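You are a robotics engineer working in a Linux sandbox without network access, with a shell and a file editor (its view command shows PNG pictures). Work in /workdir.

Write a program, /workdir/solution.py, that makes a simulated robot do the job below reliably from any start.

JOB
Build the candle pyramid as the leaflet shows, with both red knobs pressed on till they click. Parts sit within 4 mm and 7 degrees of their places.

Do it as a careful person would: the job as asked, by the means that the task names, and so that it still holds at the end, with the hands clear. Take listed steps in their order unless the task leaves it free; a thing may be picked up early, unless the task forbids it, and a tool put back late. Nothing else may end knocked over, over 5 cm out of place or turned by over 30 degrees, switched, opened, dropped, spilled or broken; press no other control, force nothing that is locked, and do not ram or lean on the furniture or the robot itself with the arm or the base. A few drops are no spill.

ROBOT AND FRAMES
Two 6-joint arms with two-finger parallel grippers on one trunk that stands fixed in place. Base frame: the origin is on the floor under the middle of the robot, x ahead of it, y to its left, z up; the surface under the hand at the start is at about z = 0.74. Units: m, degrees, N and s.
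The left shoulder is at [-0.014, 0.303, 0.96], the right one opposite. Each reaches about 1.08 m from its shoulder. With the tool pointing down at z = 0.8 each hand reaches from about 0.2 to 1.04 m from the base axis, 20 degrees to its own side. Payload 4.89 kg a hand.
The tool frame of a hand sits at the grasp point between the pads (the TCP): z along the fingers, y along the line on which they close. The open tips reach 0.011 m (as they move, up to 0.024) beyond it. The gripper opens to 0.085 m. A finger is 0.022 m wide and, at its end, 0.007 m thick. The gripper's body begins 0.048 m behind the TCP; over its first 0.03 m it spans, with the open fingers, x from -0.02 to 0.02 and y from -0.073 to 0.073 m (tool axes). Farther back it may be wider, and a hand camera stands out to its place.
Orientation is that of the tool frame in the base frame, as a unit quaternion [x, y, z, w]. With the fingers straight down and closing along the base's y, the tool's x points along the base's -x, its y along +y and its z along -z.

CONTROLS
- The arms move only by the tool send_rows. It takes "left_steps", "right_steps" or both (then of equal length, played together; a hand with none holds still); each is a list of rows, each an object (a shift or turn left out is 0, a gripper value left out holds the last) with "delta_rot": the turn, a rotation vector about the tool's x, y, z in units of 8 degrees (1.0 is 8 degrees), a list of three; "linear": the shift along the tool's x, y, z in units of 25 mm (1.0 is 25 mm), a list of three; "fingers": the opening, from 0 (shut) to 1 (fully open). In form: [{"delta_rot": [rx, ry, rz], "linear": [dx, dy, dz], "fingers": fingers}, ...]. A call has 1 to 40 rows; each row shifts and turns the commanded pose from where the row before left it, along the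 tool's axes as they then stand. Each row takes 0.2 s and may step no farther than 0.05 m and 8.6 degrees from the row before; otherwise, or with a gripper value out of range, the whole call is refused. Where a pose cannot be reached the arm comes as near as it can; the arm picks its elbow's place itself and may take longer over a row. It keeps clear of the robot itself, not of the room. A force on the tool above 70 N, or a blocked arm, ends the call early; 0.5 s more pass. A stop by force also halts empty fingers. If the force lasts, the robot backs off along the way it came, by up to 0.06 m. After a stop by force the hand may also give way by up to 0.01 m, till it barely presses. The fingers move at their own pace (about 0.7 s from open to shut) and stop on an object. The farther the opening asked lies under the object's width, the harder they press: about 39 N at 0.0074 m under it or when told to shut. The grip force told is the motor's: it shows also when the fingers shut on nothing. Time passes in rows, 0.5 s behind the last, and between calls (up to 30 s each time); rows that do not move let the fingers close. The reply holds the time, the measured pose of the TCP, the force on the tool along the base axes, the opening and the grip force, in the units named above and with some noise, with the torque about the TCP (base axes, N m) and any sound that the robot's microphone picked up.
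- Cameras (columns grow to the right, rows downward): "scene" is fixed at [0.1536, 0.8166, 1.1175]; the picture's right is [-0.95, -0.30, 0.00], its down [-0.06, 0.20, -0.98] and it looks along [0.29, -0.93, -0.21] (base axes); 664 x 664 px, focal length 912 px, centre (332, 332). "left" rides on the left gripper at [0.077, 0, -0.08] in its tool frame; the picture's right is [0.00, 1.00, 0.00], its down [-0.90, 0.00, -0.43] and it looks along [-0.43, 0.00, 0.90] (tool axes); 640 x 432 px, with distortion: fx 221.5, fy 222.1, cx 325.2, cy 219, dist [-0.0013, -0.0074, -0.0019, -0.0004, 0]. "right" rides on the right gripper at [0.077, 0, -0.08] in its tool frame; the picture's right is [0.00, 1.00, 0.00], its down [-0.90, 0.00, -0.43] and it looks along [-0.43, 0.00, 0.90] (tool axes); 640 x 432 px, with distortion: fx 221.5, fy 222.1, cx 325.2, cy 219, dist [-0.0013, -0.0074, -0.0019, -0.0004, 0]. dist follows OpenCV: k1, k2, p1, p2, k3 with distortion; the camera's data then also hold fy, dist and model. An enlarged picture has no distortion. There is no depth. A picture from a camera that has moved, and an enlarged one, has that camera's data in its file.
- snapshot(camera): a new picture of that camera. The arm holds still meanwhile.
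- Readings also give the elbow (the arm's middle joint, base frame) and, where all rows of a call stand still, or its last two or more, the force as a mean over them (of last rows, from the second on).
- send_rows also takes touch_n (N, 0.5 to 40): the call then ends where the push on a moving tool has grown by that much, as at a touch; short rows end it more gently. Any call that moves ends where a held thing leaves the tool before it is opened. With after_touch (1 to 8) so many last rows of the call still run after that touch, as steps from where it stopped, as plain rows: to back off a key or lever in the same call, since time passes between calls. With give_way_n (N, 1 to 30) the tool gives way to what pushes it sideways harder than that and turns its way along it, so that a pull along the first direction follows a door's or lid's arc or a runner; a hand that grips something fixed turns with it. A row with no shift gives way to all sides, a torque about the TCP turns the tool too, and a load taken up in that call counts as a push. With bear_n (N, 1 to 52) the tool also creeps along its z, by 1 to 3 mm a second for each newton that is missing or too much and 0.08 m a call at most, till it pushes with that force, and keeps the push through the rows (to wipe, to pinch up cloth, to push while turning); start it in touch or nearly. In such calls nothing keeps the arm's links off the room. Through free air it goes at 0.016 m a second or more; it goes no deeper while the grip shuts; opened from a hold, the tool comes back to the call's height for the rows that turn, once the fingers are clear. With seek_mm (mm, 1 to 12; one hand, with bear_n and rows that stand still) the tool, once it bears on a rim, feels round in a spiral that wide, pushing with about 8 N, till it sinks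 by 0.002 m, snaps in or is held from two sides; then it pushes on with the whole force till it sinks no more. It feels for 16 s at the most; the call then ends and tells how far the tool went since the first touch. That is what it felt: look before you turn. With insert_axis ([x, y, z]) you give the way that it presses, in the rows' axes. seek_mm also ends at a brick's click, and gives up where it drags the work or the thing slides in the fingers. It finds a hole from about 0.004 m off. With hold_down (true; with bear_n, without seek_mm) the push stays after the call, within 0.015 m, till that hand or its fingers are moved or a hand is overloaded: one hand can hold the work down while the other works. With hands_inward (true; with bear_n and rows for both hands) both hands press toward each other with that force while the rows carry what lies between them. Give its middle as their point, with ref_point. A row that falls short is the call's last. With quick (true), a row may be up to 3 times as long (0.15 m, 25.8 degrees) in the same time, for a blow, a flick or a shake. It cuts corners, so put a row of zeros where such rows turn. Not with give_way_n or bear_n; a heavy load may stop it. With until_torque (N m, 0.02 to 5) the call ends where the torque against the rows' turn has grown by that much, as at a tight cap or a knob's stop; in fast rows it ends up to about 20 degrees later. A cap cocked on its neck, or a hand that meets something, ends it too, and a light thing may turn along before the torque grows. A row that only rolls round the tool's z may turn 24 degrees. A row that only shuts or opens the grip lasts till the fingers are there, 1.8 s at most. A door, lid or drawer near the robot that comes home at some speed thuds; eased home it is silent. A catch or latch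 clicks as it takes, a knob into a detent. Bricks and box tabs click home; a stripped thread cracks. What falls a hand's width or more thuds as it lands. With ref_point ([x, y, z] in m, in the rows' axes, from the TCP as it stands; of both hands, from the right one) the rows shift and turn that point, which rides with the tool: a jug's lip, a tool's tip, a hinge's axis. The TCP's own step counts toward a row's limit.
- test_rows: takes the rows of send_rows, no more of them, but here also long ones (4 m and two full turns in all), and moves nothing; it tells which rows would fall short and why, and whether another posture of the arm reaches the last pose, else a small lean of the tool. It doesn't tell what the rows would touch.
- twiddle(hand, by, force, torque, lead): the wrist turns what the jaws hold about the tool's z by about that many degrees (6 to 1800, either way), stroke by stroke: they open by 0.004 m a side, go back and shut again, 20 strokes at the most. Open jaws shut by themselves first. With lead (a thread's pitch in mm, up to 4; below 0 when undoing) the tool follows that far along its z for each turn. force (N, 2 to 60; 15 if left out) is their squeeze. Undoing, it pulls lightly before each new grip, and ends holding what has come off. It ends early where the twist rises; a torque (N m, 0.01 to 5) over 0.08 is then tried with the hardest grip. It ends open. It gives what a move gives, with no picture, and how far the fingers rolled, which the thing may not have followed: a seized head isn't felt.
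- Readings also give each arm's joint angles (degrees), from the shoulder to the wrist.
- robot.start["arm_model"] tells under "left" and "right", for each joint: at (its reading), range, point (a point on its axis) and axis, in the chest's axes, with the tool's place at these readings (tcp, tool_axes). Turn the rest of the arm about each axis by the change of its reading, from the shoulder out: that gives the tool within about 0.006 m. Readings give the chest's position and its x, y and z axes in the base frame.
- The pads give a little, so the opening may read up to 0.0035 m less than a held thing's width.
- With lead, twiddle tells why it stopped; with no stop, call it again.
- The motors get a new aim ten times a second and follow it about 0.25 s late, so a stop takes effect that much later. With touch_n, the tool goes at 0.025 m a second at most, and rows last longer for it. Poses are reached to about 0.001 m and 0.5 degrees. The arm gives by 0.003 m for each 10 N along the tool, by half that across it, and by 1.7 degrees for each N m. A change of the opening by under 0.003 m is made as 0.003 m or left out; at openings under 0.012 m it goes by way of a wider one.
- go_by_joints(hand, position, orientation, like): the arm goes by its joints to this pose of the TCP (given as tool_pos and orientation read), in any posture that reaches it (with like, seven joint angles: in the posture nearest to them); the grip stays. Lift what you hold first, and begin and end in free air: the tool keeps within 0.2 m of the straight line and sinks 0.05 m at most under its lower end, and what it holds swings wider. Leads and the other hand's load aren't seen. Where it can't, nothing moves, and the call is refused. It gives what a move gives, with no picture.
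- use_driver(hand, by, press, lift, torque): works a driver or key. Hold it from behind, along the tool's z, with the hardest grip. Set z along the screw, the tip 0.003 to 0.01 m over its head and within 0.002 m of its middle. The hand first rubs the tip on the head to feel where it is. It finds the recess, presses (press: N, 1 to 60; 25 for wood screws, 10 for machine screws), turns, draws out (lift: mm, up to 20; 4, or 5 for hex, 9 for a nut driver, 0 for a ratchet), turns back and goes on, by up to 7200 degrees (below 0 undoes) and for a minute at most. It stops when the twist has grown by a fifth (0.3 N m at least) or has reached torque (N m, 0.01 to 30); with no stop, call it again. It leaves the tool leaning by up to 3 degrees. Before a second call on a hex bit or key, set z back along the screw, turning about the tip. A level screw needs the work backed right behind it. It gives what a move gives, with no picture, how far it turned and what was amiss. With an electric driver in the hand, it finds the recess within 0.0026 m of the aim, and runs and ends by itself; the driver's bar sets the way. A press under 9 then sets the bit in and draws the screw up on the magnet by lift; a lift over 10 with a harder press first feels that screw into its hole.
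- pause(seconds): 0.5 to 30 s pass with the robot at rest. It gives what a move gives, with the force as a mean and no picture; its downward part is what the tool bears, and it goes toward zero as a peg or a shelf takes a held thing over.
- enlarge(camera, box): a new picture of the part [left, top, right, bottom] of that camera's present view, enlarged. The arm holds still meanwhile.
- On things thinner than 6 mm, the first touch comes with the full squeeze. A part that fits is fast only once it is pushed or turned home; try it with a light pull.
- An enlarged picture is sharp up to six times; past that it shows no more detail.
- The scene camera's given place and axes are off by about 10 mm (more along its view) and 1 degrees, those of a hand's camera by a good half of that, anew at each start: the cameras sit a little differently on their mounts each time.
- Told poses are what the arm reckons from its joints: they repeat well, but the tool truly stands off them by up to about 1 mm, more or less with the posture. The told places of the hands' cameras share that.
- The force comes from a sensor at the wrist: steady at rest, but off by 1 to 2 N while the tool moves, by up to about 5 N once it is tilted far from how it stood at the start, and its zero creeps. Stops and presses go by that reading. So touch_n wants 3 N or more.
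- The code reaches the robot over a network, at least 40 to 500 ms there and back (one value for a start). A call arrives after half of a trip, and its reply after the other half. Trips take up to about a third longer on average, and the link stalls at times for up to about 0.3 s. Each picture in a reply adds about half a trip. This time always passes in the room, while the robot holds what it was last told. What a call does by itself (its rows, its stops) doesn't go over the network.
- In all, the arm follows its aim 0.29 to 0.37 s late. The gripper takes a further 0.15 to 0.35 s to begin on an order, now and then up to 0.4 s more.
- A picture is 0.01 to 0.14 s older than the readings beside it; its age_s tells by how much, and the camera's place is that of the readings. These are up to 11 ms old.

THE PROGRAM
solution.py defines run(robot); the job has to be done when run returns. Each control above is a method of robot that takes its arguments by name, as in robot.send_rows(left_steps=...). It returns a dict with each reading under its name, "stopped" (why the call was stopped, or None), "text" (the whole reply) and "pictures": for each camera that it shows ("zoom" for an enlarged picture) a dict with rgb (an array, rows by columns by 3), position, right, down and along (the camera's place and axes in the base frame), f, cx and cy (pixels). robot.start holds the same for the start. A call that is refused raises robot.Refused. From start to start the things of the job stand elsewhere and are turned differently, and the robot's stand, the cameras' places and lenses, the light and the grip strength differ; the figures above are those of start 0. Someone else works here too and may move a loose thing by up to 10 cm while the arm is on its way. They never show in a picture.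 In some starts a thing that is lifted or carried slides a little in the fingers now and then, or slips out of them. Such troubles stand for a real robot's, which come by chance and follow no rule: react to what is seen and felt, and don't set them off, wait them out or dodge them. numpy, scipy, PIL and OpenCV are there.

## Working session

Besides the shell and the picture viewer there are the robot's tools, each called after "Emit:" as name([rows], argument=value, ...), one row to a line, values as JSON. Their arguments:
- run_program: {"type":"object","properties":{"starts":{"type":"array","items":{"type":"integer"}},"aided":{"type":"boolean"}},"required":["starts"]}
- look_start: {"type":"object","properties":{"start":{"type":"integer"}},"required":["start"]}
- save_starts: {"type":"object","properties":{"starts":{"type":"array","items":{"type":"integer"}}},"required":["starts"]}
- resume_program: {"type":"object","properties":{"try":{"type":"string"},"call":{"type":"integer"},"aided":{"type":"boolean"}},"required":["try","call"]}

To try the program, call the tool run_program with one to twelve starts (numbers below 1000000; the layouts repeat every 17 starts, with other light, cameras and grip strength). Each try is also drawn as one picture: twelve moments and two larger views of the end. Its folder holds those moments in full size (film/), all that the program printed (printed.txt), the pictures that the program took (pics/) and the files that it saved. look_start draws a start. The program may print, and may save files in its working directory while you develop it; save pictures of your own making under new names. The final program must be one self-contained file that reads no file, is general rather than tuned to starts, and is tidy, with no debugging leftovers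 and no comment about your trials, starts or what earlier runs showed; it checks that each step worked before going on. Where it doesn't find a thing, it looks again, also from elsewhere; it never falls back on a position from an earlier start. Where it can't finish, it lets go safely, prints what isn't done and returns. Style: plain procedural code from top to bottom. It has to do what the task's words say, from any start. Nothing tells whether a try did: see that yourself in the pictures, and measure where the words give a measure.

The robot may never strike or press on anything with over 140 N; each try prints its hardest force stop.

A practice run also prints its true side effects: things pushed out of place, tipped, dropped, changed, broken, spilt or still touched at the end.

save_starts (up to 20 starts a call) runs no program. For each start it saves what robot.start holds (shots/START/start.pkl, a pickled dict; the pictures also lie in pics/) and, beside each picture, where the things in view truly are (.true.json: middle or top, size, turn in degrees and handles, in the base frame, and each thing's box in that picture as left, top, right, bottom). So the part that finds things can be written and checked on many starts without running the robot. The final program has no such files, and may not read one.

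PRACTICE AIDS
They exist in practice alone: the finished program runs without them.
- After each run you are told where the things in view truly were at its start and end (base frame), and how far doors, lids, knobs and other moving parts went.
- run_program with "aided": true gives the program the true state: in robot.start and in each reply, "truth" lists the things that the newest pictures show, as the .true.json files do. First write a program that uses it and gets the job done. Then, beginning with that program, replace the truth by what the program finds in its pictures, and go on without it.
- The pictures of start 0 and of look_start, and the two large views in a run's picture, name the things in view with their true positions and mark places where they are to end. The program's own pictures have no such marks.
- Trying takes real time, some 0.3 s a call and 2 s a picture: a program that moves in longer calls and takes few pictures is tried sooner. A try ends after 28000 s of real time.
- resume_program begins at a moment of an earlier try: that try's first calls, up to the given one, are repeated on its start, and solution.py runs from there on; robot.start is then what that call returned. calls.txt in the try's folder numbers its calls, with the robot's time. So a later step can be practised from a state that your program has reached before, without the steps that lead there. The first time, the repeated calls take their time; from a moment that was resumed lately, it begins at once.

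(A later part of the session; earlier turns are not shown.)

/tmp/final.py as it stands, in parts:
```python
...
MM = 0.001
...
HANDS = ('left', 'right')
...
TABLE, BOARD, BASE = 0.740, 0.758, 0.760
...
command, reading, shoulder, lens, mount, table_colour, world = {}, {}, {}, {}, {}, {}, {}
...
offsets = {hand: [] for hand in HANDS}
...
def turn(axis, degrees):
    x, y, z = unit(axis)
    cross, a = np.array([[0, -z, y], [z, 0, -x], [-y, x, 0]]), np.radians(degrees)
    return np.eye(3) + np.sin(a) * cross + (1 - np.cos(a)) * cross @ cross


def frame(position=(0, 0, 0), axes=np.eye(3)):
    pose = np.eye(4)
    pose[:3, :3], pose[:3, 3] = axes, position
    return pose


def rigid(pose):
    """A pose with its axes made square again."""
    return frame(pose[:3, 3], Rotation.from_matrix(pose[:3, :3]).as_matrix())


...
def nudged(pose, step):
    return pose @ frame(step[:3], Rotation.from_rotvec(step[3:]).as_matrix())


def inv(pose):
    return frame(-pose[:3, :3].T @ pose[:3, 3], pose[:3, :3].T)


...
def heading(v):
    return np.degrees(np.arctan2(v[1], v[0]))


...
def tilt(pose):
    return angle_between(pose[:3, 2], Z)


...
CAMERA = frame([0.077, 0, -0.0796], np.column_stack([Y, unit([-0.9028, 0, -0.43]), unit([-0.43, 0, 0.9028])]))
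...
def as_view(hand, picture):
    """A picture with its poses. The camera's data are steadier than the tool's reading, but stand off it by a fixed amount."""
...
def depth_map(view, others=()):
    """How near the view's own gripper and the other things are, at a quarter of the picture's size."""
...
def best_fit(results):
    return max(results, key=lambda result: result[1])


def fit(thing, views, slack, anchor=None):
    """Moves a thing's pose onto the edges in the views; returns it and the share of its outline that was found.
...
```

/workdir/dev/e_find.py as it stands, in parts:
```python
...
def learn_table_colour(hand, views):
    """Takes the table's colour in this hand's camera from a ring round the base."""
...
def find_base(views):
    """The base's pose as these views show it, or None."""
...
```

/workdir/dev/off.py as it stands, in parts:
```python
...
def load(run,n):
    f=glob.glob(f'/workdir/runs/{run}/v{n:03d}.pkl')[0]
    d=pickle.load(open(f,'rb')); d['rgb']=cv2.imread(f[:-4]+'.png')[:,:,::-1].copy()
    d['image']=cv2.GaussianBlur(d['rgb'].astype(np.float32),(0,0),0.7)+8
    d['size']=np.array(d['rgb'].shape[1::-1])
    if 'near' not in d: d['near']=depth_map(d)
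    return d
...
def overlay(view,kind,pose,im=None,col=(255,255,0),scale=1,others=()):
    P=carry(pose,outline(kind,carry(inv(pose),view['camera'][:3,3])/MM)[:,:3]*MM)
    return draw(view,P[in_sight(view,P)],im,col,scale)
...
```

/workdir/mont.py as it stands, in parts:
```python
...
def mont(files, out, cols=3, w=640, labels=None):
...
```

View /workdir/v/b3.png

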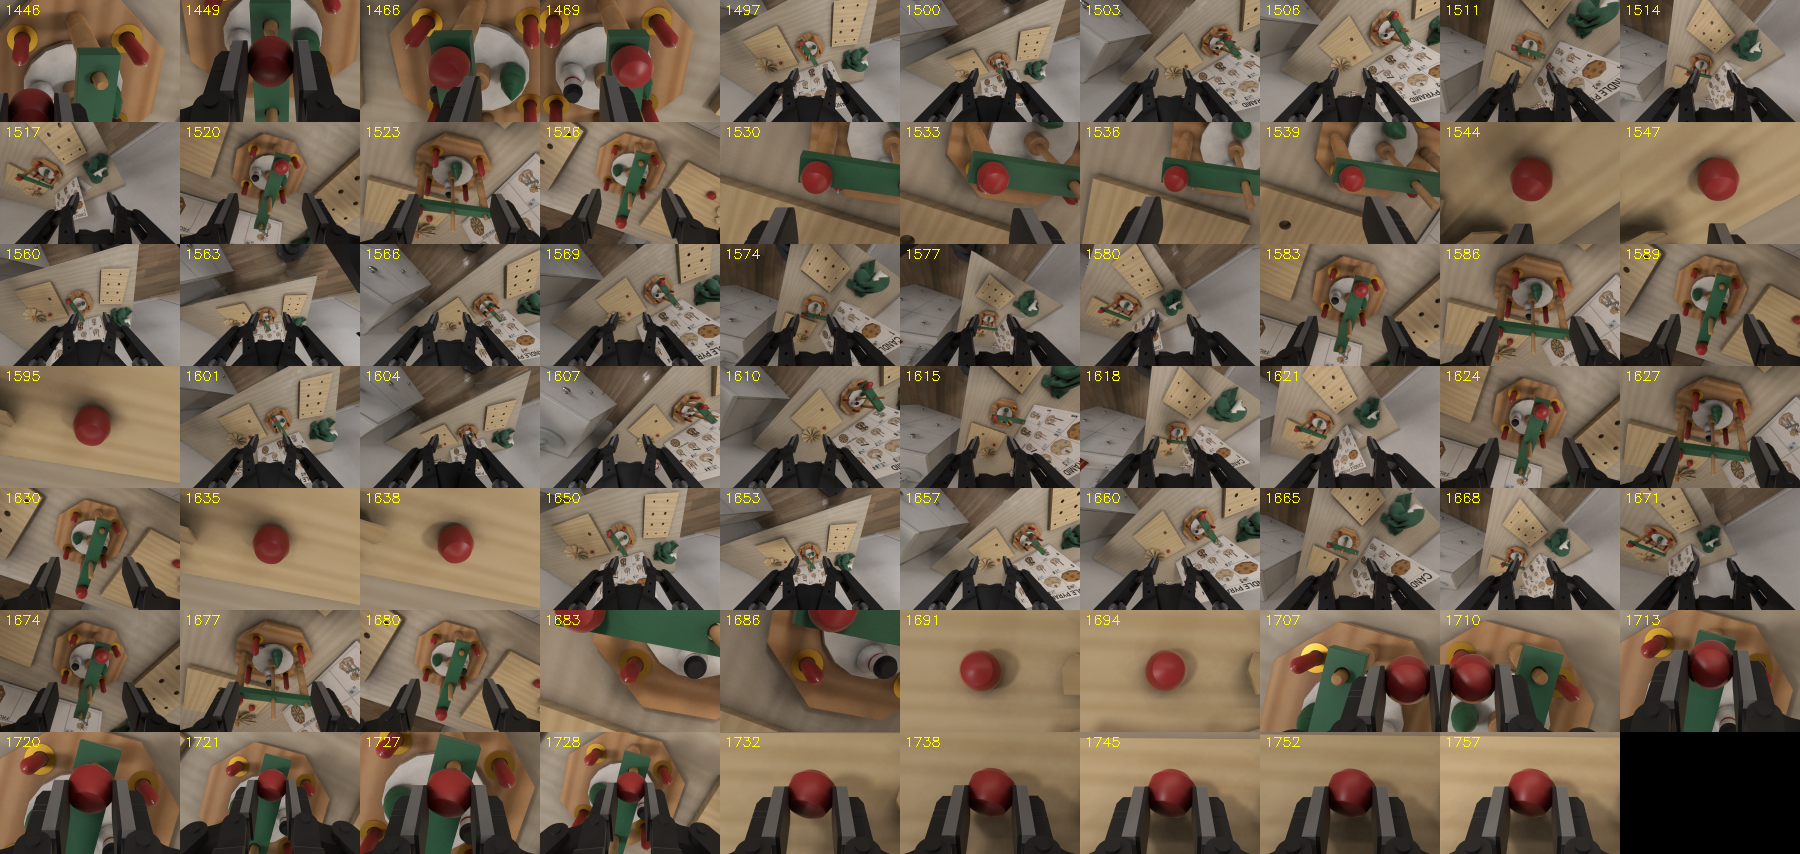

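```bash
cd /workdir/dev; cat > t73.py <<'E'
from off import *
import off
off.log=lambda *a:None
def pic(run,n,hand,width=0.085):
    f=f'/workdir/runs/{run}/pics/{n:03d}_zoom'; p=json.load(open(f+'.json')); p['rgb']=cv2.imread(f+'.png')[:,:,::-1].copy()
    told=rigid(frame(p['position'],np.column_stack([p['right'],p['down'],p['along']])))@inv(CAMERA)
    reading[hand]=dict(pose=told,width=width); offsets[hand].clear(); v=as_view(hand,p); v['near']=depth_map(v,[]); v['rgb']=p['rgb']; v['age']=p['age_s']; v['n']=n; return v
def cal(run,ns,hand):
    seen=[]
    for n in ns:
        v=pic(run,n,hand); pose=find_base([v])
        pose,share=(None,0) if pose is None else fit(dict(kind='base',pose=pose),[v],(1,1,2,.7,.7,.3))
        print(n,v['age'],round(share,2),None if pose is None else (pose[:3,3],round(heading(pose[:3,0]),1),round(tilt(pose),2)))
        if share>.5: world['base']=pose; seen.append((v['told'],inv(v['camera'])@pose,n)); learn_table_colour(hand,[v])
    level=frame([*world['base'][:2,3],BASE],turn(Z,heading(world['base'][:3,0])))
    def misfit(x):
        base=nudged(level,np.r_[x[6:9],x[10],x[11],x[9]])
        E=[inv(base)@t@nudged(CAMERA,x[:6])@l for t,l,_ in seen]
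        E=[np.r_[e[:3,3]/.00015,Rotation.from_matrix(e[:3,:3]).as_rotvec(degrees=True)/[.12,.12,.06]] for e in E]
        return np.r_[np.ravel(E),x[:3]/.007,x[3:6]/.01,x[8]/.005]
    while len(seen)>=4:
        r=least_squares(misfit,np.zeros(12),loss='soft_l1',f_scale=2,x_scale='jac'); e=np.sqrt(np.mean(r.fun[:-7].reshape(-1,6)**2,1))
        print([s[2] for s in seen],r.x[:3]/MM,np.degrees(r.x[3:6]),r.x[6:9]/MM,np.degrees(r.x[10:]),e.round(1))
        if e.max()<5: break
        del seen[e.argmax()]
    print(r.fun[:-7].reshape(-1,6).round(1))
    mount[hand]=nudged(CAMERA,r.x[:6]); world['base']=nudged(level,np.r_[r.x[6:9],r.x[10:],r.x[9]]); print(world['base'][:3,3])
if __name__=='__main__':
    run='070_start1014'
    for h in HANDS: table_colour[h]=np.float32([4.93,.1,.14])
    world['base']=frame([.746,.06,.76],turn(Z,56))
    cal(run,[10,13,17,21,24,28,32,35],'right')
    ims=[]
    for n in (119,122,189,192,259,262):
        v=pic(run,n,'right',0.022)
        pose,share=best_fit([fit(dict(kind='base',pose=world['base']),[v],s) for s in ((2,2,1,.15,.15,1),(4,4,6,1,1,1))]); print(n,share,(pose-world['base'])[:3,3]/MM,tilt(pose)); ims.append(overlay(v,'base',world['base']))
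    mont(ims,'/workdir/v/a.png',3,560)
    cal(run,[56,60,64,68,71,75,79,82],'left')
E
python3 t73.py; sed -n '/^def wake/,/^def seek/p' g_start.py
```

```text
10 0.039 0 None
13 0.034 0 None
17 0.049 0 None
21 0.031 0 None
24 0.038 0 None
28 0.034 0 None
32 0.049 0 None
35 0.024 0 None
def wake(robot):
    note(robot.start)
    for store in (parts, failed, mistaken, world, *offsets.values()):
        store.clear()
    world.update(cloth=np.zeros((0, 3)), calibrated=[])
    for hand in HANDS:
        command[hand], mount[hand] = reading[hand]['pose'], CAMERA
        picture = robot.start['pictures'][hand]
        lens[hand] = dict(f=picture['f'], centre=np.array([picture['cx'], picture['cy']]),
                          size=np.array(picture['rgb'].shape[1::-1]))
        table_colour[hand] = np.float32([4.93, 0.10, 0.14])
        shoulder[hand] = np.add(robot.start['chest position'], robot.start['arm_model'][hand]['point'][0])


def seek_base(robot):Traceback (most recent call last):
  File "/workdir/dev/t73.py", line 32, in <module>
    cal(run,[10,13,17,21,24,28,32,35],'right')
    ~~~^^^^^^^^^^^^^^^^^^^^^^^^^^^^^^^^^^^^^^^
  File "/workdir/dev/t73.py", line 26, in cal
    print(r.fun[:-7].reshape(-1,6).round(1))
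          ^
UnboundLocalError: cannot access local variable 'r' where it is not associated with a value
```

Emit:
save_starts(starts=[1014])

```text
shots/1014: start.pkl, pics/000_scene.true.json, pics/000_right.true.json, pics/000_left.true.json
```

```bash
cd /workdir/dev; python3 - <<'E'
from t73 import *
for s in (1014,11):
  S=pickle.load(open(f'/workdir/shots/{s}/start.pkl','rb'))
  for h in HANDS:
    p=S['pictures'][h]; told=rigid(frame(p['position'],np.column_stack([p['right'],p['down'],p['along']])))@inv(CAMERA)
    R=frame(S[h+'_tool_pos'],Rotation.from_quat(S[h+'_orientation']).as_matrix()); O=R@inv(told)
    print(s,h,(R-told)[:3,3]/MM,Rotation.from_matrix(O[:3,:3]).as_rotvec(degrees=True),S[h+'_joint angles'],p['position'],p['f'])
print(open('/workdir/runs/070_start1014/pics/000_right.json').read())
for n in (10,13,17,21): print(open(f'/workdir/runs/070_start1014/pics/{n:03d}_zoom.json').read(),cv2.imread(f'/workdir/runs/070_start1014/pics/{n:03d}_zoom.png').shape)
E
sed -n '/^def find_base/,/^def find_boards/p' e_find.py
```

```text
1014 left [ 0.8909  1.6893 -0.0003] [0.0556 0.2229 0.0091] [0.1, 9.4, 0.0, 99.7, 109.0, 90.0, 0.1] [0.5214 0.2836 1.0889] 221.5
1014 right [-3.3914  0.0922  7.7171] [0.0114 0.2101 0.0567] [14.4, 12.6, 0.0, 93.7, 106.3, 90.0, 14.4] [ 0.5039 -0.1487  1.0943] 221.5
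11 left [0.3039 0.7293 0.1069] [-0.0514  0.0692  0.0005] [-14.6, 1.1, 0.0, 100.0, 101.1, 90.0, -14.7] [0.493  0.4138 1.147 ] 221.5
11 right [ 0.0506 -0.2554  0.0552] [-0.0419  0.1076  0.002 ] [15.1, 15.5, 0.0, 79.7, 95.2, 90.0, 15.1] [ 0.531  -0.1334  1.1718] 221.5
{"position": [0.5039, -0.1487, 1.0943], "right": [0.001, 1.0, -0.0002], "down": [0.9012, -0.0008, 0.4333], "along": [0.4333, -0.0006, -0.9012], "f": 221.5, "cx": 325.2, "cy": 219.0, "fy": 222.1, "dist": [-0.0013, -0.0074, -0.0019, -0.0004, 0], "model": "radial", "age_s": 0.021}
{"position": [0.5153, -0.0487, 0.9767], "right": [-0.4419, 0.8971, 0.0022], "down": [0.5693, 0.2785, 0.7735], "along": [0.6933, 0.3431, -0.6338], "f": 732.0, "cx": 315.3, "cy": 263.1, "age_s": 0.039} (435, 640, 3)
{"position": [0.7749, -0.0444, 1.0011], "right": [-0.9616, -0.2747, -0.0039], "down": [-0.2491, 0.8661, 0.4334], "along": [-0.1157, 0.4178, -0.9011], "f": 500.2, "cx": 321.3, "cy": 245.1, "age_s": 0.034} (435, 640, 3)
{"position": [0.8263, 0.0353, 1.0437], "right": [-0.0603, -0.9946, -0.0845], "down": [-0.9588, 0.0341, 0.2819], "along": [-0.2775, 0.0979, -0.9557], "f": 530.2, "cx": 320.2, "cy": 236.0, "age_s": 0.049} (435, 640, 3)
{"position": [0.6047, 0.0837, 1.0103], "right": [-0.446, 0.895, 0.0008], "down": [0.8052, 0.4009, 0.4368], "along": [0.3907, 0.1955, -0.8996], "f": 501.4, "cx": 462.6, "cy": 248.3, "age_s": 0.031} (435, 640, 3)
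def find_base(views):
    """The base's pose as these views show it, or None."""
    chart = atlas(views, [0.6, 0], 0.6)
    rim = regular(8, 82, 0, 22.5)
    rough = marks(rim + regular(4, 62, 0, 90), ORANGE, 1) + marks(regular(16, 118, -20), ORANGE, -1)
    score, pose = match(chart, rough, [frame(BASE * Z)])[0]
    if score < 0.25:
        return None
    cups = [(x + dx, y + dy, 1) for x, y in CUPS for dx, dy, _ in regular(4, 11, 0)]
    pattern = marks(cups, BRASS, 1) + marks([(0, 72, 0), (0, -72, 0), (82, 0, 0), (-82, 0, 0)], ORANGE, 0.3)
    score, pose = match(atlas(views, pose[:3, 3], 0.12), pattern, [frame(BASE * Z, turn(Z, a)) for a in range(0, 90, 3)])[0]
    off = heading(pose[:3, 0]) - heading(world.get('base', pose)[:3, 0])
    starts = [spun(pose, wrap(off, 90) - off)] if built('turntable') else [spun(pose, wrap(off + a, 180) - off) for a in (0, 90)]
    shifts = np.outer((0, -0.011, 0.011) if len(views) == 1 else 0, unit(pose[:3, 3] - views[0]['camera'][:3, 3]))
    fits = [[fit(dict(kind='base', pose=shifted(start, shift)), views, (3, 3, 3, 0.3, 0.3, 1.5)) for shift in shifts]
            for start in starts]
    pose, share = min(map(best_fit, fits), key=lambda result: brightness(views, result[0], POSTS, 0))
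    log('  find base', score, share, pose[:3, 3], heading(pose[:3, 0]))
    return pose if share > 0.3 else None


def find_boards(views):
```

Emit:
save_starts(starts=[1001,1002,1003,1004,1005,1006,1007,1008,1009,1010,1011,1012,1013,1015,1016,1017,1018,1019,1020,1021])

```text
shots/1001: start.pkl, pics/000_scene.true.json, pics/000_right.true.json, pics/000_left.true.json
shots/1002: start.pkl, pics/000_scene.true.json, pics/000_right.true.json, pics/000_left.true.json
shots/1003: start.pkl, pics/000_scene.true.json, pics/000_right.true.json, pics/000_left.true.json
shots/1004: start.pkl, pics/000_scene.true.json, pics/000_right.true.json, pics/000_left.true.json
shots/1005: start.pkl, pics/000_scene.true.json, pics/000_right.true.json, pics/000_left.true.json
shots/1006: start.pkl, pics/000_scene.true.json, pics/000_right.true.json, pics/000_left.true.json
shots/1007: start.pkl, pics/000_scene.true.json, pics/000_right.true.json, pics/000_left.true.json
shots/1008: start.pkl, pics/000_scene.true.json, pics/000_right.true.json, pics/000_left.true.json
shots/1009: start.pkl, pics/000_scene.true.json, pics/000_right.true.json, pics/000_left.true.json
shots/1010: start.pkl, pics/000_scene.true.json, pics/000_right.true.json, pics/000_left.true.json
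shots/1011: start.pkl, pics/000_scene.true.json, pics/000_right.true.json, pics/000_left.true.json
shots/1012: start.pkl, pics/000_scene.true.json, pics/000_right.true.json, pics/000_left.true.json
shots/1013: start.pkl, pics/000_scene.true.json, pics/000_right.true.json, pics/000_left.true.json
shots/1015: start.pkl, pics/000_scene.true.json, pics/000_right.true.json, pics/000_left.true.json
shots/1016: start.pkl, pics/000_scene.true.json, pics/000_right.true.json, pics/000_left.true.json
shots/1017: start.pkl, pics/000_scene.true.json, pics/000_right.true.json, pics/000_left.true.json
shots/1018: start.pkl, pics/000_scene.true.json, pics/000_right.true.json, pics/000_left.true.json
shots/1019: start.pkl, pics/000_scene.true.json, pics/000_right.true.json, pics/000_left.true.json
shots/1020: start.pkl, pics/000_scene.true.json, pics/000_right.true.json, pics/000_left.true.json
shots/1021: start.pkl, pics/000_scene.true.json, pics/000_right.true.json, pics/000_left.true.json
```

```bash
cd /workdir/dev; cat > t74.py <<'E'
from t73 import *
for s in sorted(int(f.split('/')[-2]) for f in glob.glob('/workdir/shots/*/start.pkl')):
  S=pickle.load(open(f'/workdir/shots/{s}/start.pkl','rb')); o=[]
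  for h in HANDS:
    p=S['pictures'][h]; told=rigid(frame(p['position'],np.column_stack([p['right'],p['down'],p['along']])))@inv(CAMERA)
    R=frame(S[h+'_tool_pos'],Rotation.from_quat(S[h+'_orientation']).as_matrix()); O=R@inv(told)
    o+=[h[0],((R-told)[:3,3]/MM).round(1),Rotation.from_matrix(O[:3,:3]).as_rotvec(degrees=True).round(2)]
  print(s,*o,S['chest position'],np.round(S['chest axes'],4)[0])
print(pickle.load(open(f'/workdir/shots/1014/start.pkl','rb'))['text'])
E
python3 t74.py
```

```text
0 l [-1.6  0.1  0.4] [ 0.12  0.02 -0.11] r [-0.1  0.6  0.1] [ 0.16 -0.05 -0.06] [-0.0, 0.0, 0.9598] [1.     0.0004 0.    ]
1 l [-1.1  0.   0.2] [ 0.02 -0.01  0.09] r [-0.4  0.4  0.2] [ 0.09 -0.03  0.01] [-0.0002, 0.0001, 0.96] [1. 0. 0.]
2 l [-1.3 -0.9  0.2] [-0.03 -0.02 -0.09] r [-0.4  0.2  0.2] [-0.04  0.03 -0.11] [0.0001, -0.0002, 0.9601] [1. 0. 0.]
3 l [-1.3 -0.5  0.4] [-0.06 -0.11 -0.04] r [0.  0.4 0.1] [-0.03 -0.1   0.02] [-0.0002, 0.0002, 0.9599] [1. 0. 0.]
4 l [-1.1 -1.6  0.1] [-0.01  0.06 -0.1 ] r [-0.5  0.1  0.1] [-0.01  0.07 -0.  ] [0.0001, -0.0002, 0.9601] [1.     0.0004 0.    ]
5 l [ 1.6  0.3 -0.3] [0.07 0.06 0.18] r [0.1 0.  0.1] [0.07 0.02 0.1 ] [0.0002, -0.0001, 0.96] [1. 0. 0.]
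6 l [-0.7 -1.9  0.1] [-0.03  0.06 -0.04] r [-0.7  0.   0.1] [-0.07  0.05 -0.12] [-0.0001, 0.0001, 0.96] [1. 0. 0.]
7 l [1.6 0.7 0.3] [-0.02  0.02  0.03] r [ 0.4 -0.5  0.1] [-0.    0.04  0.02] [-0.0, -0.0002, 0.96] [1. 0. 0.]
8 l [1.1 0.6 0.2] [-0.01  0.09 -0.07] r [ 0.2 -0.4  0.1] [-0.02  0.09 -0.03] [-0.0, -0.0001, 0.96] [1. 0. 0.]
9 l [-0.3 -2.1  0.1] [-0.07  0.08 -0.13] r [-0.6 -0.4  0.2] [-0.07  0.06 -0.07] [0.0, 0.0001, 0.9602] [1. 0. 0.]
10 l [-0.4 -1.1 -0.3] [ 0.06  0.08 -0.03] r [-0.3 -0.1 -0. ] [-0.01 -0.01  0.  ] [-0.0003, 0.0002, 0.96] [1. 0. 0.]
11 l [0.3 0.7 0.1] [-0.05  0.07  0.  ] r [ 0.1 -0.3  0.1] [-0.04  0.11  0.  ] [0.0001, 0.0, 0.9598] [1. 0. 0.]
12 l [-1.6  0.1  0.1] [0.06 0.   0.09] r [-0.4  0.5 -0.3] [0.04 0.12 0.08] [0.0001, -0.0001, 0.96] [1. 0. 0.]
13 l [-0.2  2.5  0.3] [0.07 0.05 0.16] r [0.8 0.5 0.2] [0.02 0.09 0.13] [-0.0002, -0.0001, 0.96] [1.     0.0004 0.    ]
14 l [-0.7  1.9  0.2] [-0.07  0.12 -0.15] r [ 0.7  0.1 -0. ] [-0.03  0.09 -0.09] [0.0001, 0.0001, 0.9601] [1. 0. 0.]
15 l [-1.   1.   0.4] [ 0.07 -0.05  0.03] r [0.3 0.6 0.3] [ 0.05 -0.08  0.04] [-0.0, 0.0, 0.9599] [1. 0. 0.]
16 l [-1.  -0.1  0.4] [ 0.05 -0.03 -0.03] r [-0.6  0.5 -0.2] [ 0.1   0.05 -0.01] [-0.0001, 0.0001, 0.9599] [1. 0. 0.]
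17 l [ 1.  -0.4  0.2] [-0.01  0.06 -0.13] r [-0.1 -0.5 -0.2] [-0.05  0.06 -0.06] [0.0, 0.0, 0.9601] [1.     0.0004 0.    ]
19 l [-1.4 -0.9  0.1] [ 0.03  0.   -0.02] r [-0.4  0.4  0.3] [ 0.02  0.02 -0.03] [-0.0001, -0.0001, 0.96] [1. 0. 0.]
25 l [-1.2 -1.2  0.2] [-0.01  0.01  0.03] r [-0.7  0.6  0.3] [ 0.07 -0.06  0.09] [0.0001, -0.0, 0.9601] [1. 0. 0.]
36 l [ 0.9 -1.5  0.3] [-0.11 -0.03  0.06] r [-0.7 -0.6  0.3] [-0.06 -0.01 -0.04] [-0.0001, 0.0001, 0.96] [1. 0. 0.]
1001 l [-0.7  2.1  0.4] [0.01 0.05 0.06] r [0.3 0.5 0.6] [ 0.04 -0.03  0.09] [0.0001, 0.0001, 0.96] [1. 0. 0.]
1002 l [-1.4  0.7  0.1] [ 0.08 -0.08 -0.01] r [0.1 0.6 0.3] [ 0.05 -0.04  0.05] [0.0001, 0.0, 0.9599] [1. 0. 0.]
1003 l [-1.5  0.4  0.4] [0.14 0.01 0.02] r [ 0.   0.5 -0.1] [ 0.1  -0.06  0.05] [-0.0, 0.0, 0.9599] [1.     0.0004 0.    ]
1004 l [-0.7 -1.3  0.2] [ 0.04  0.05 -0.04] r [-0.6  0.3  0.2] [ 0.09  0.07 -0.05] [0.0, -0.0001, 0.96] [1. 0. 0.]
1005 l [-1.5  1.  -0. ] [-0.02  0.05 -0.05] r [-0.2  0.5  0.3] [ 0.01 -0.01  0.03] [-0.0001, 0.0, 0.96] [1. 0. 0.]
1006 l [-0.2  1.4  1.5] [-0.04 -0.03 -0.04] r [ 0.6 -0.1  0.2] [-0.05 -0.09 -0.  ] [0.0001, 0.0001, 0.96] [1. 0. 0.]
1007 l [-0.4 -1.5  0.2] [-0.03  0.07 -0.01] r [-2.  -0.3  2.8] [-0.01  0.06 -0.02] [-0.0003, -0.0002, 0.9601] [1. 0. 0.]
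1008 l [-1.4  0.3  0.2] [ 0.01 -0.03 -0.09] r [-0.1  0.4  0.3] [ 0.05 -0.07 -0.1 ] [0.0, 0.0001, 0.96] [1. 0. 0.]
1009 l [-1.6  1.   0.2] [0.13 0.05 0.02] r [-0.1  0.5  0.4] [0.1  0.06 0.04] [-0.0002, 0.0001, 0.9603] [1. 0. 0.]
1010 l [0.3 1.7 0.2] [0.05 0.16 0.03] r [0.5 0.1 0. ] [0.04 0.05 0.05] [0.0002, -0.0001, 0.9599] [1. 0. 0.]
1011 l [-1.2  1.3  0.2] [-0.05  0.09 -0.07] r [-0.1 -0.1 -0. ] [-0.06  0.07 -0.1 ] [0.0001, 0.0001, 0.9601] [1. 0. 0.]
1012 l [1.7 0.1 0.3] [-0.   -0.    0.07] r [ 0.1 -0.2 -0. ] [-0.05  0.02  0.06] [0.0001, 0.0, 0.9598] [1. 0. 0.]
1013 l [-1.8 -0.4  0.2] [0.04 0.09 0.01] r [-0.5  0.   0.2] [-0.   -0.02  0.03] [0.0001, 0.0001, 0.96] [1. 0. 0.]
1014 l [ 0.9  1.7 -0. ] [0.06 0.22 0.01] r [-3.4  0.1  7.7] [0.01 0.21 0.06] [-0.0001, -0.0001, 0.9599] [1. 0. 0.]
1015 l [-1.7 -0.2  0.1] [-0.01  0.05  0.04] r [-0.3  0.2  0.1] [-0.05 -0.03  0.08] [0.0001, 0.0001, 0.9599] [1. 0. 0.]
1016 l [ 0.9  0.9 -0.2] [ 0.05  0.08 -0.01] r [ 0.3 -0.3  0. ] [-0.01  0.01  0.03] [0.0001, -0.0001, 0.96] [1. 0. 0.]
1017 l [-0.1 -1.4  0.2] [-0.02 -0.02  0.01] r [-0.4  0.   0.2] [-0.05 -0.11 -0.01] [0.0001, -0.0001, 0.9601] [1. 0. 0.]
1018 l [-1.9 -0.1  0.1] [0.08 0.09 0.06] r [-0.1  0.7  0.3] [-0.02 -0.    0.08] [-0.0001, -0.0001, 0.9601] [1. 0. 0.]
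1019 l [0.4 1.6 0.9] [-0.03  0.   -0.07] r [ 0.6 -0.   0.2] [-0.07 -0.03 -0.  ] [-0.0002, -0.0001, 0.9601] [1. 0. 0.]
1020 l [ 1.3 -1.6  0.1] [-0.04  0.06 -0.03] r [-0.1 -0.9  0.1] [-0.05 -0.01 -0.04] [-0.0, -0.0002, 0.96] [1.     0.0004 0.    ]
1021 l [ 1.7 -0.4  0.4] [0.02 0.01 0.01] r [-0.2 -0.9  0. ] [0.06 0.04 0.01] [0.0001, 0.0001, 0.9601] [1. 0. 0.]
5007 l [-0.9  1.4  0.4] [0.07 0.01 0.06] r [0.4 0.5 0.3] [ 0.09 -0.03  0.05] [-0.0001, -0.0, 0.9599] [1. 0. 0.]
time: 0.0
left_tool_pos: [0.5996, 0.2852, 1.0096]
left_orientation: [0.0, 1.0, 0.0, 0.0]
left_contact_force: [0.0, 0.0, 0.0]
left_ft_torque: [0.0, 0.0, 0.0]
left_gripper_width: 0.0853
left_gripper_force: 0.0
left_joint angles: [0.1, 9.4, 0.0, 99.7, 109.0, 90.0, 0.1]
left_elbow: [0.129, 0.413, 1.379]
right_tool_pos: [0.5778, -0.1487, 1.0227]
right_orientation: [0.0, 1.0, 0.0, 0.0]
right_contact_force: [0.0, 0.0, 0.0]
right_ft_torque: [0.0, 0.0, 0.0]
right_gripper_width: 0.0853
right_gripper_force: 0.0
right_joint angles: [14.4, 12.6, 0.0, 93.7, 106.3, 90.0, 14.4]
right_elbow: [0.1481, -0.3899, 1.3751]
chest position: [-0.0001, -0.0001, 0.9599]
chest axes: [[1.0, 0.0, 0.0], [0.0, 1.0, 0.0], [0.0, 0.0, 1.0]]
```

```bash
cd /workdir/dev; grep -n "CAMERA" [a-k]_*.py | cut -c1-190; python3 - <<'E'
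from t73 import *
import off
off.log=print
for h in HANDS: table_colour[h]=np.float32([4.93,.1,.14])
v=pic('070_start1014',13,'right'); print(v['camera'],v['size'],v['near'].shape,np.isfinite(v['near']).mean(),v['near'].min())
print(find_base([v]))
cv2.imwrite('/workdir/v/a.png',overlay(v,'base',frame([.746,.06,.76],turn(Z,56))))
E
sed -n '/^def depth_map/,/^def box_round/p' d_see.py; sed -n '/^def atlas/,/^def level/p' e_find.py
```

```text
b_shapes.py:150:CAMERA = frame([0.077, 0, -0.0796], np.column_stack([Y, unit([-0.9028, 0, -0.43]), unit([-0.43, 0, 0.9028])]))
d_see.py:6:    told = rigid(frame(picture['position'], np.column_stack([picture['right'], picture['down'], picture['along']]))) @ inv(CAMERA)
d_see.py:49:    return frame(point - axes @ (distance * CAMERA[:3, 2] + CAMERA[:3, 3]), axes)
g_start.py:11:        command[hand], mount[hand] = reading[hand]['pose'], CAMERA
g_start.py:61:        errors = [inv(base) @ np.mean(offsets[hand], 0) @ told @ nudged(CAMERA, x[:6]) @ local for told, local in seen]
g_start.py:70:            mount[hand], world['base'] = nudged(CAMERA, result.x[:6]), nudged(level, np.r_[result.x[6:9], 0, 0, result.x[9]])
h_work.py:15:            steepness = 90 - angle_between((tool @ CAMERA)[:3, 3] - focus.mean(0), Z)
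[[-0.9615 -0.2491 -0.1157  0.7749]
 [-0.2746  0.8661  0.4178 -0.0444]
 [-0.0039  0.4335 -0.9012  1.0011]
 [ 0.      0.      0.      1.    ]] [640 435] (109, 161) 1.0 0.08730536
  find base 0.7441667318344116 0.19680519428027693 [0.7542 0.0585 0.7486] 61.78930291965985
None
def depth_map(view, others=()):
    """How near the view's own gripper and the other things are, at a quarter of the picture's size."""
    balls = hand_balls(round(view['width'], 3)).copy()
    balls[:, :3] = carry(view['tool'], balls[:, :3])
    skins = [carry(thing['pose'], SKIN[thing['kind']][::2]) for thing in others]
    balls = np.vstack([balls] + [np.column_stack([skin, np.full(len(skin), 2 * MM)]) for skin in skins])
    depth, pixels = carry(inv(view['camera']), balls[:, :3])[:, 2], project(view, balls[:, :3]) / 4
    size = view['f'] * balls[:, 3] / np.maximum(depth, 0.01) / 4
    near = np.full(view['size'][::-1] // 4 + 1, 9, np.float32)
    shown = np.flatnonzero((depth > 0.04) & (abs(pixels - view['size'] / 8) < view['size'] / 8 + size[:, None]).all(1))
    for i in shown[np.argsort(-depth[shown])]:
        cv2.circle(near, (round(pixels[i, 0]), round(pixels[i, 1])), int(size[i] + 1), float(depth[i]), -1)
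    return near


def in_sight(view, points):
    pixels, depth = project(view, points), carry(inv(view['camera']), points)[:, 2]
    inside = (pixels > 5).all(1) & (pixels < view['size'] - 6).all(1) & (depth > 0.04)
    cells = np.where(inside[:, None], pixels / 4 + 0.5, 0).astype(int)
    x, y, z = carry(inv(view['tool']), points).T
    pinched = (abs(abs(y) - view['width'] / 2) < 0.0015) & (abs(x) < 0.012) & (abs(z) < 0.026)
    return inside & ~pinched & (view['near'][cells[:, 1], cells[:, 0]] > depth - 0.004)


# ---------------------------------------------------------------- fitting a shape to the edges in pictures

MIX = np.array([[1 / 3, 1 / 3, 1 / 3], [2, -2, 0], [0, 1.5, -1.5]], np.float32)


def edge_profiles(view, pixels, normals, reach):
    """Steps along each normal, and how sharply brightness and colour change there."""
    steps = np.arange(-np.ceil(reach) - 3, np.ceil(reach) + 3.1, 0.5)
    line, along = pixels[:, None] + steps[:, None] * normals[:, None], normals[:, None, ::-1] * [1, -1]
    profile = np.mean([sample(view['image'], line + k * along) for k in (-1.5, 0, 1.5)], axis=0)
    slope = 2 * ndimage.gaussian_filter1d(profile, 1.5, axis=1, order=1) / ndimage.gaussian_filter1d(profile, 8, axis=1)
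    return steps, np.linalg.norm(slope @ MIX.T, axis=2)


def contour(thing, pose, view, anchor):
    """The visible edge points of a thing, their pixels and normals, and their shift for a nudge of the anchor."""
    curves = outline(thing['kind'], carry(inv(pose), view['camera'][:3, 3]) / MM)
    points = carry(pose, curves[:, :3] * MM)
    shown = in_sight(view, points) & (points[:, 2] > thing.get('floor', 0))
    points, tangents = points[shown], curves[shown, 3:] @ pose[:3, :3].T
    pixels = project(view, points)
    normals = unit(project(view, points + 1e-4 * tangents) - pixels)[:, ::-1] * [1, -1]
    moves = [np.tile(axis, (len(points), 1)) for axis in anchor[:3, :3].T]
    moves += [np.cross(axis, points - anchor[:3, 3]) for axis in anchor[:3, :3].T]
    slopes = np.column_stack([((project(view, points + 1e-5 * m) - pixels) * normals).sum(1) / 1e-5 for m in moves])
    return pixels, normals, slopes


def edge_peaks(steps, strength, reach):
    """For each profile the offset and strength of the sharpest edge near its middle."""
    rated = np.sqrt(strength) * np.exp(-0.5 * (steps / reach) ** 2)
    crest = (strength[:, 1:-1] > strength[:, :-2]) & (strength[:, 1:-1] >= strength[:, 2:])
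    best, rows = (rated[:, 1:-1] * crest).argmax(1) + 1, np.arange(len(strength))
    a, b, c = (strength[rows, best + k] for k in (-1, 0, 1))
    return steps[best] + 0.25 * np.clip((c - a) / np.maximum(2 * b - a - c, 1e-9), -1, 1), b


def best_fit(results):
    return max(results, key=lambda result: result[1])


def fit(thing, views, slack, anchor=None):
    """Moves a thing's pose onto the edges in the views; returns it and the share of its outline that was found.

    slack is how far off the pose may be, in mm along and degrees about the axes of the anchor.
    """
    anchor = thing['pose'] if anchor is None else anchor
    sigma, local = np.r_[np.multiply(slack[:3], MM), np.radians(slack[3:])] + 1e-7, inv(anchor) @ thing['pose']

    def contours(step):
        moved = nudged(anchor, step)
        found = [(view, *contour(thing, moved @ local, view, moved)) for view in views]
        return [c for c in found if len(c[1]) >= 8]

    def refine(step, reaches):
        share = 0.0
        for reach in reaches:
            found = contours(step)
            if not found:
                return 0.0, step
            peaks = [edge_peaks(*edge_profiles(view, pixels, normals, reach), reach) for view, pixels, normals, _ in found]
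            (miss, strength), slopes = np.hstack(peaks), np.vstack([c[3] for c in found])
            trust, change = np.clip((strength - 0.012) / 0.03, 0, 1), np.zeros(6)
            for _ in range(4):
                weight = trust / (1 + ((miss - slopes @ change) / (0.3 * reach)) ** 2) ** 2 / 4
                normal = slopes.T @ (weight[:, None] * slopes) + np.diag(sigma ** -2)
                change = np.linalg.solve(normal, slopes.T @ (weight * miss) - step / sigma ** 2)
            step, share = step + change, np.mean(trust * (abs(miss - slopes @ change) < 1.0))
        return share, step

    # Many random poses are rated on the edge profiles, and the best few are refined.
    trials, rating = np.random.default_rng(0).normal(size=(3000, 6)) * sigma, np.zeros(3000)
    trials[0], blur = 0, 1.5
    for view, pixels, normals, slopes in contours(np.zeros(6)):
        shifts = trials @ slopes.T
        reach = min(60, np.percentile(abs(shifts), 99) + 2)
        steps, strength = edge_profiles(view, pixels, normals, reach)
        blur = max(blur, reach / 10)
        strength = ndimage.maximum_filter1d(np.minimum(strength, 0.08), int(reach / 5) + 1, axis=1)
        cells = np.clip(np.round((shifts - steps[0]) * 2), 0, len(steps) - 1).astype(int)
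        rating += ndimage.gaussian_filter1d(strength, reach / 10 + 1, axis=1)[np.arange(len(pixels)), cells].sum(1)
    starts = [trials[0], *trials[np.argsort(-rating)[:4]]]
    step = max((refine(start, (2 * blur, 1.4 * blur, blur, 2)) for start in starts), key=lambda result: result[0])[1]
    share, step = refine(step, (2, 1.5, 1.5))
    return rigid(nudged(anchor, step) @ local), share

def atlas(views, centre, half):
    """A square of the table, on which level slices through the views are drawn as they are needed."""
    return dict(views=views, corner=np.subtract(centre[:2], half), size=int(2 * half / CELL), slices={})


def level_slice(chart, z):
```

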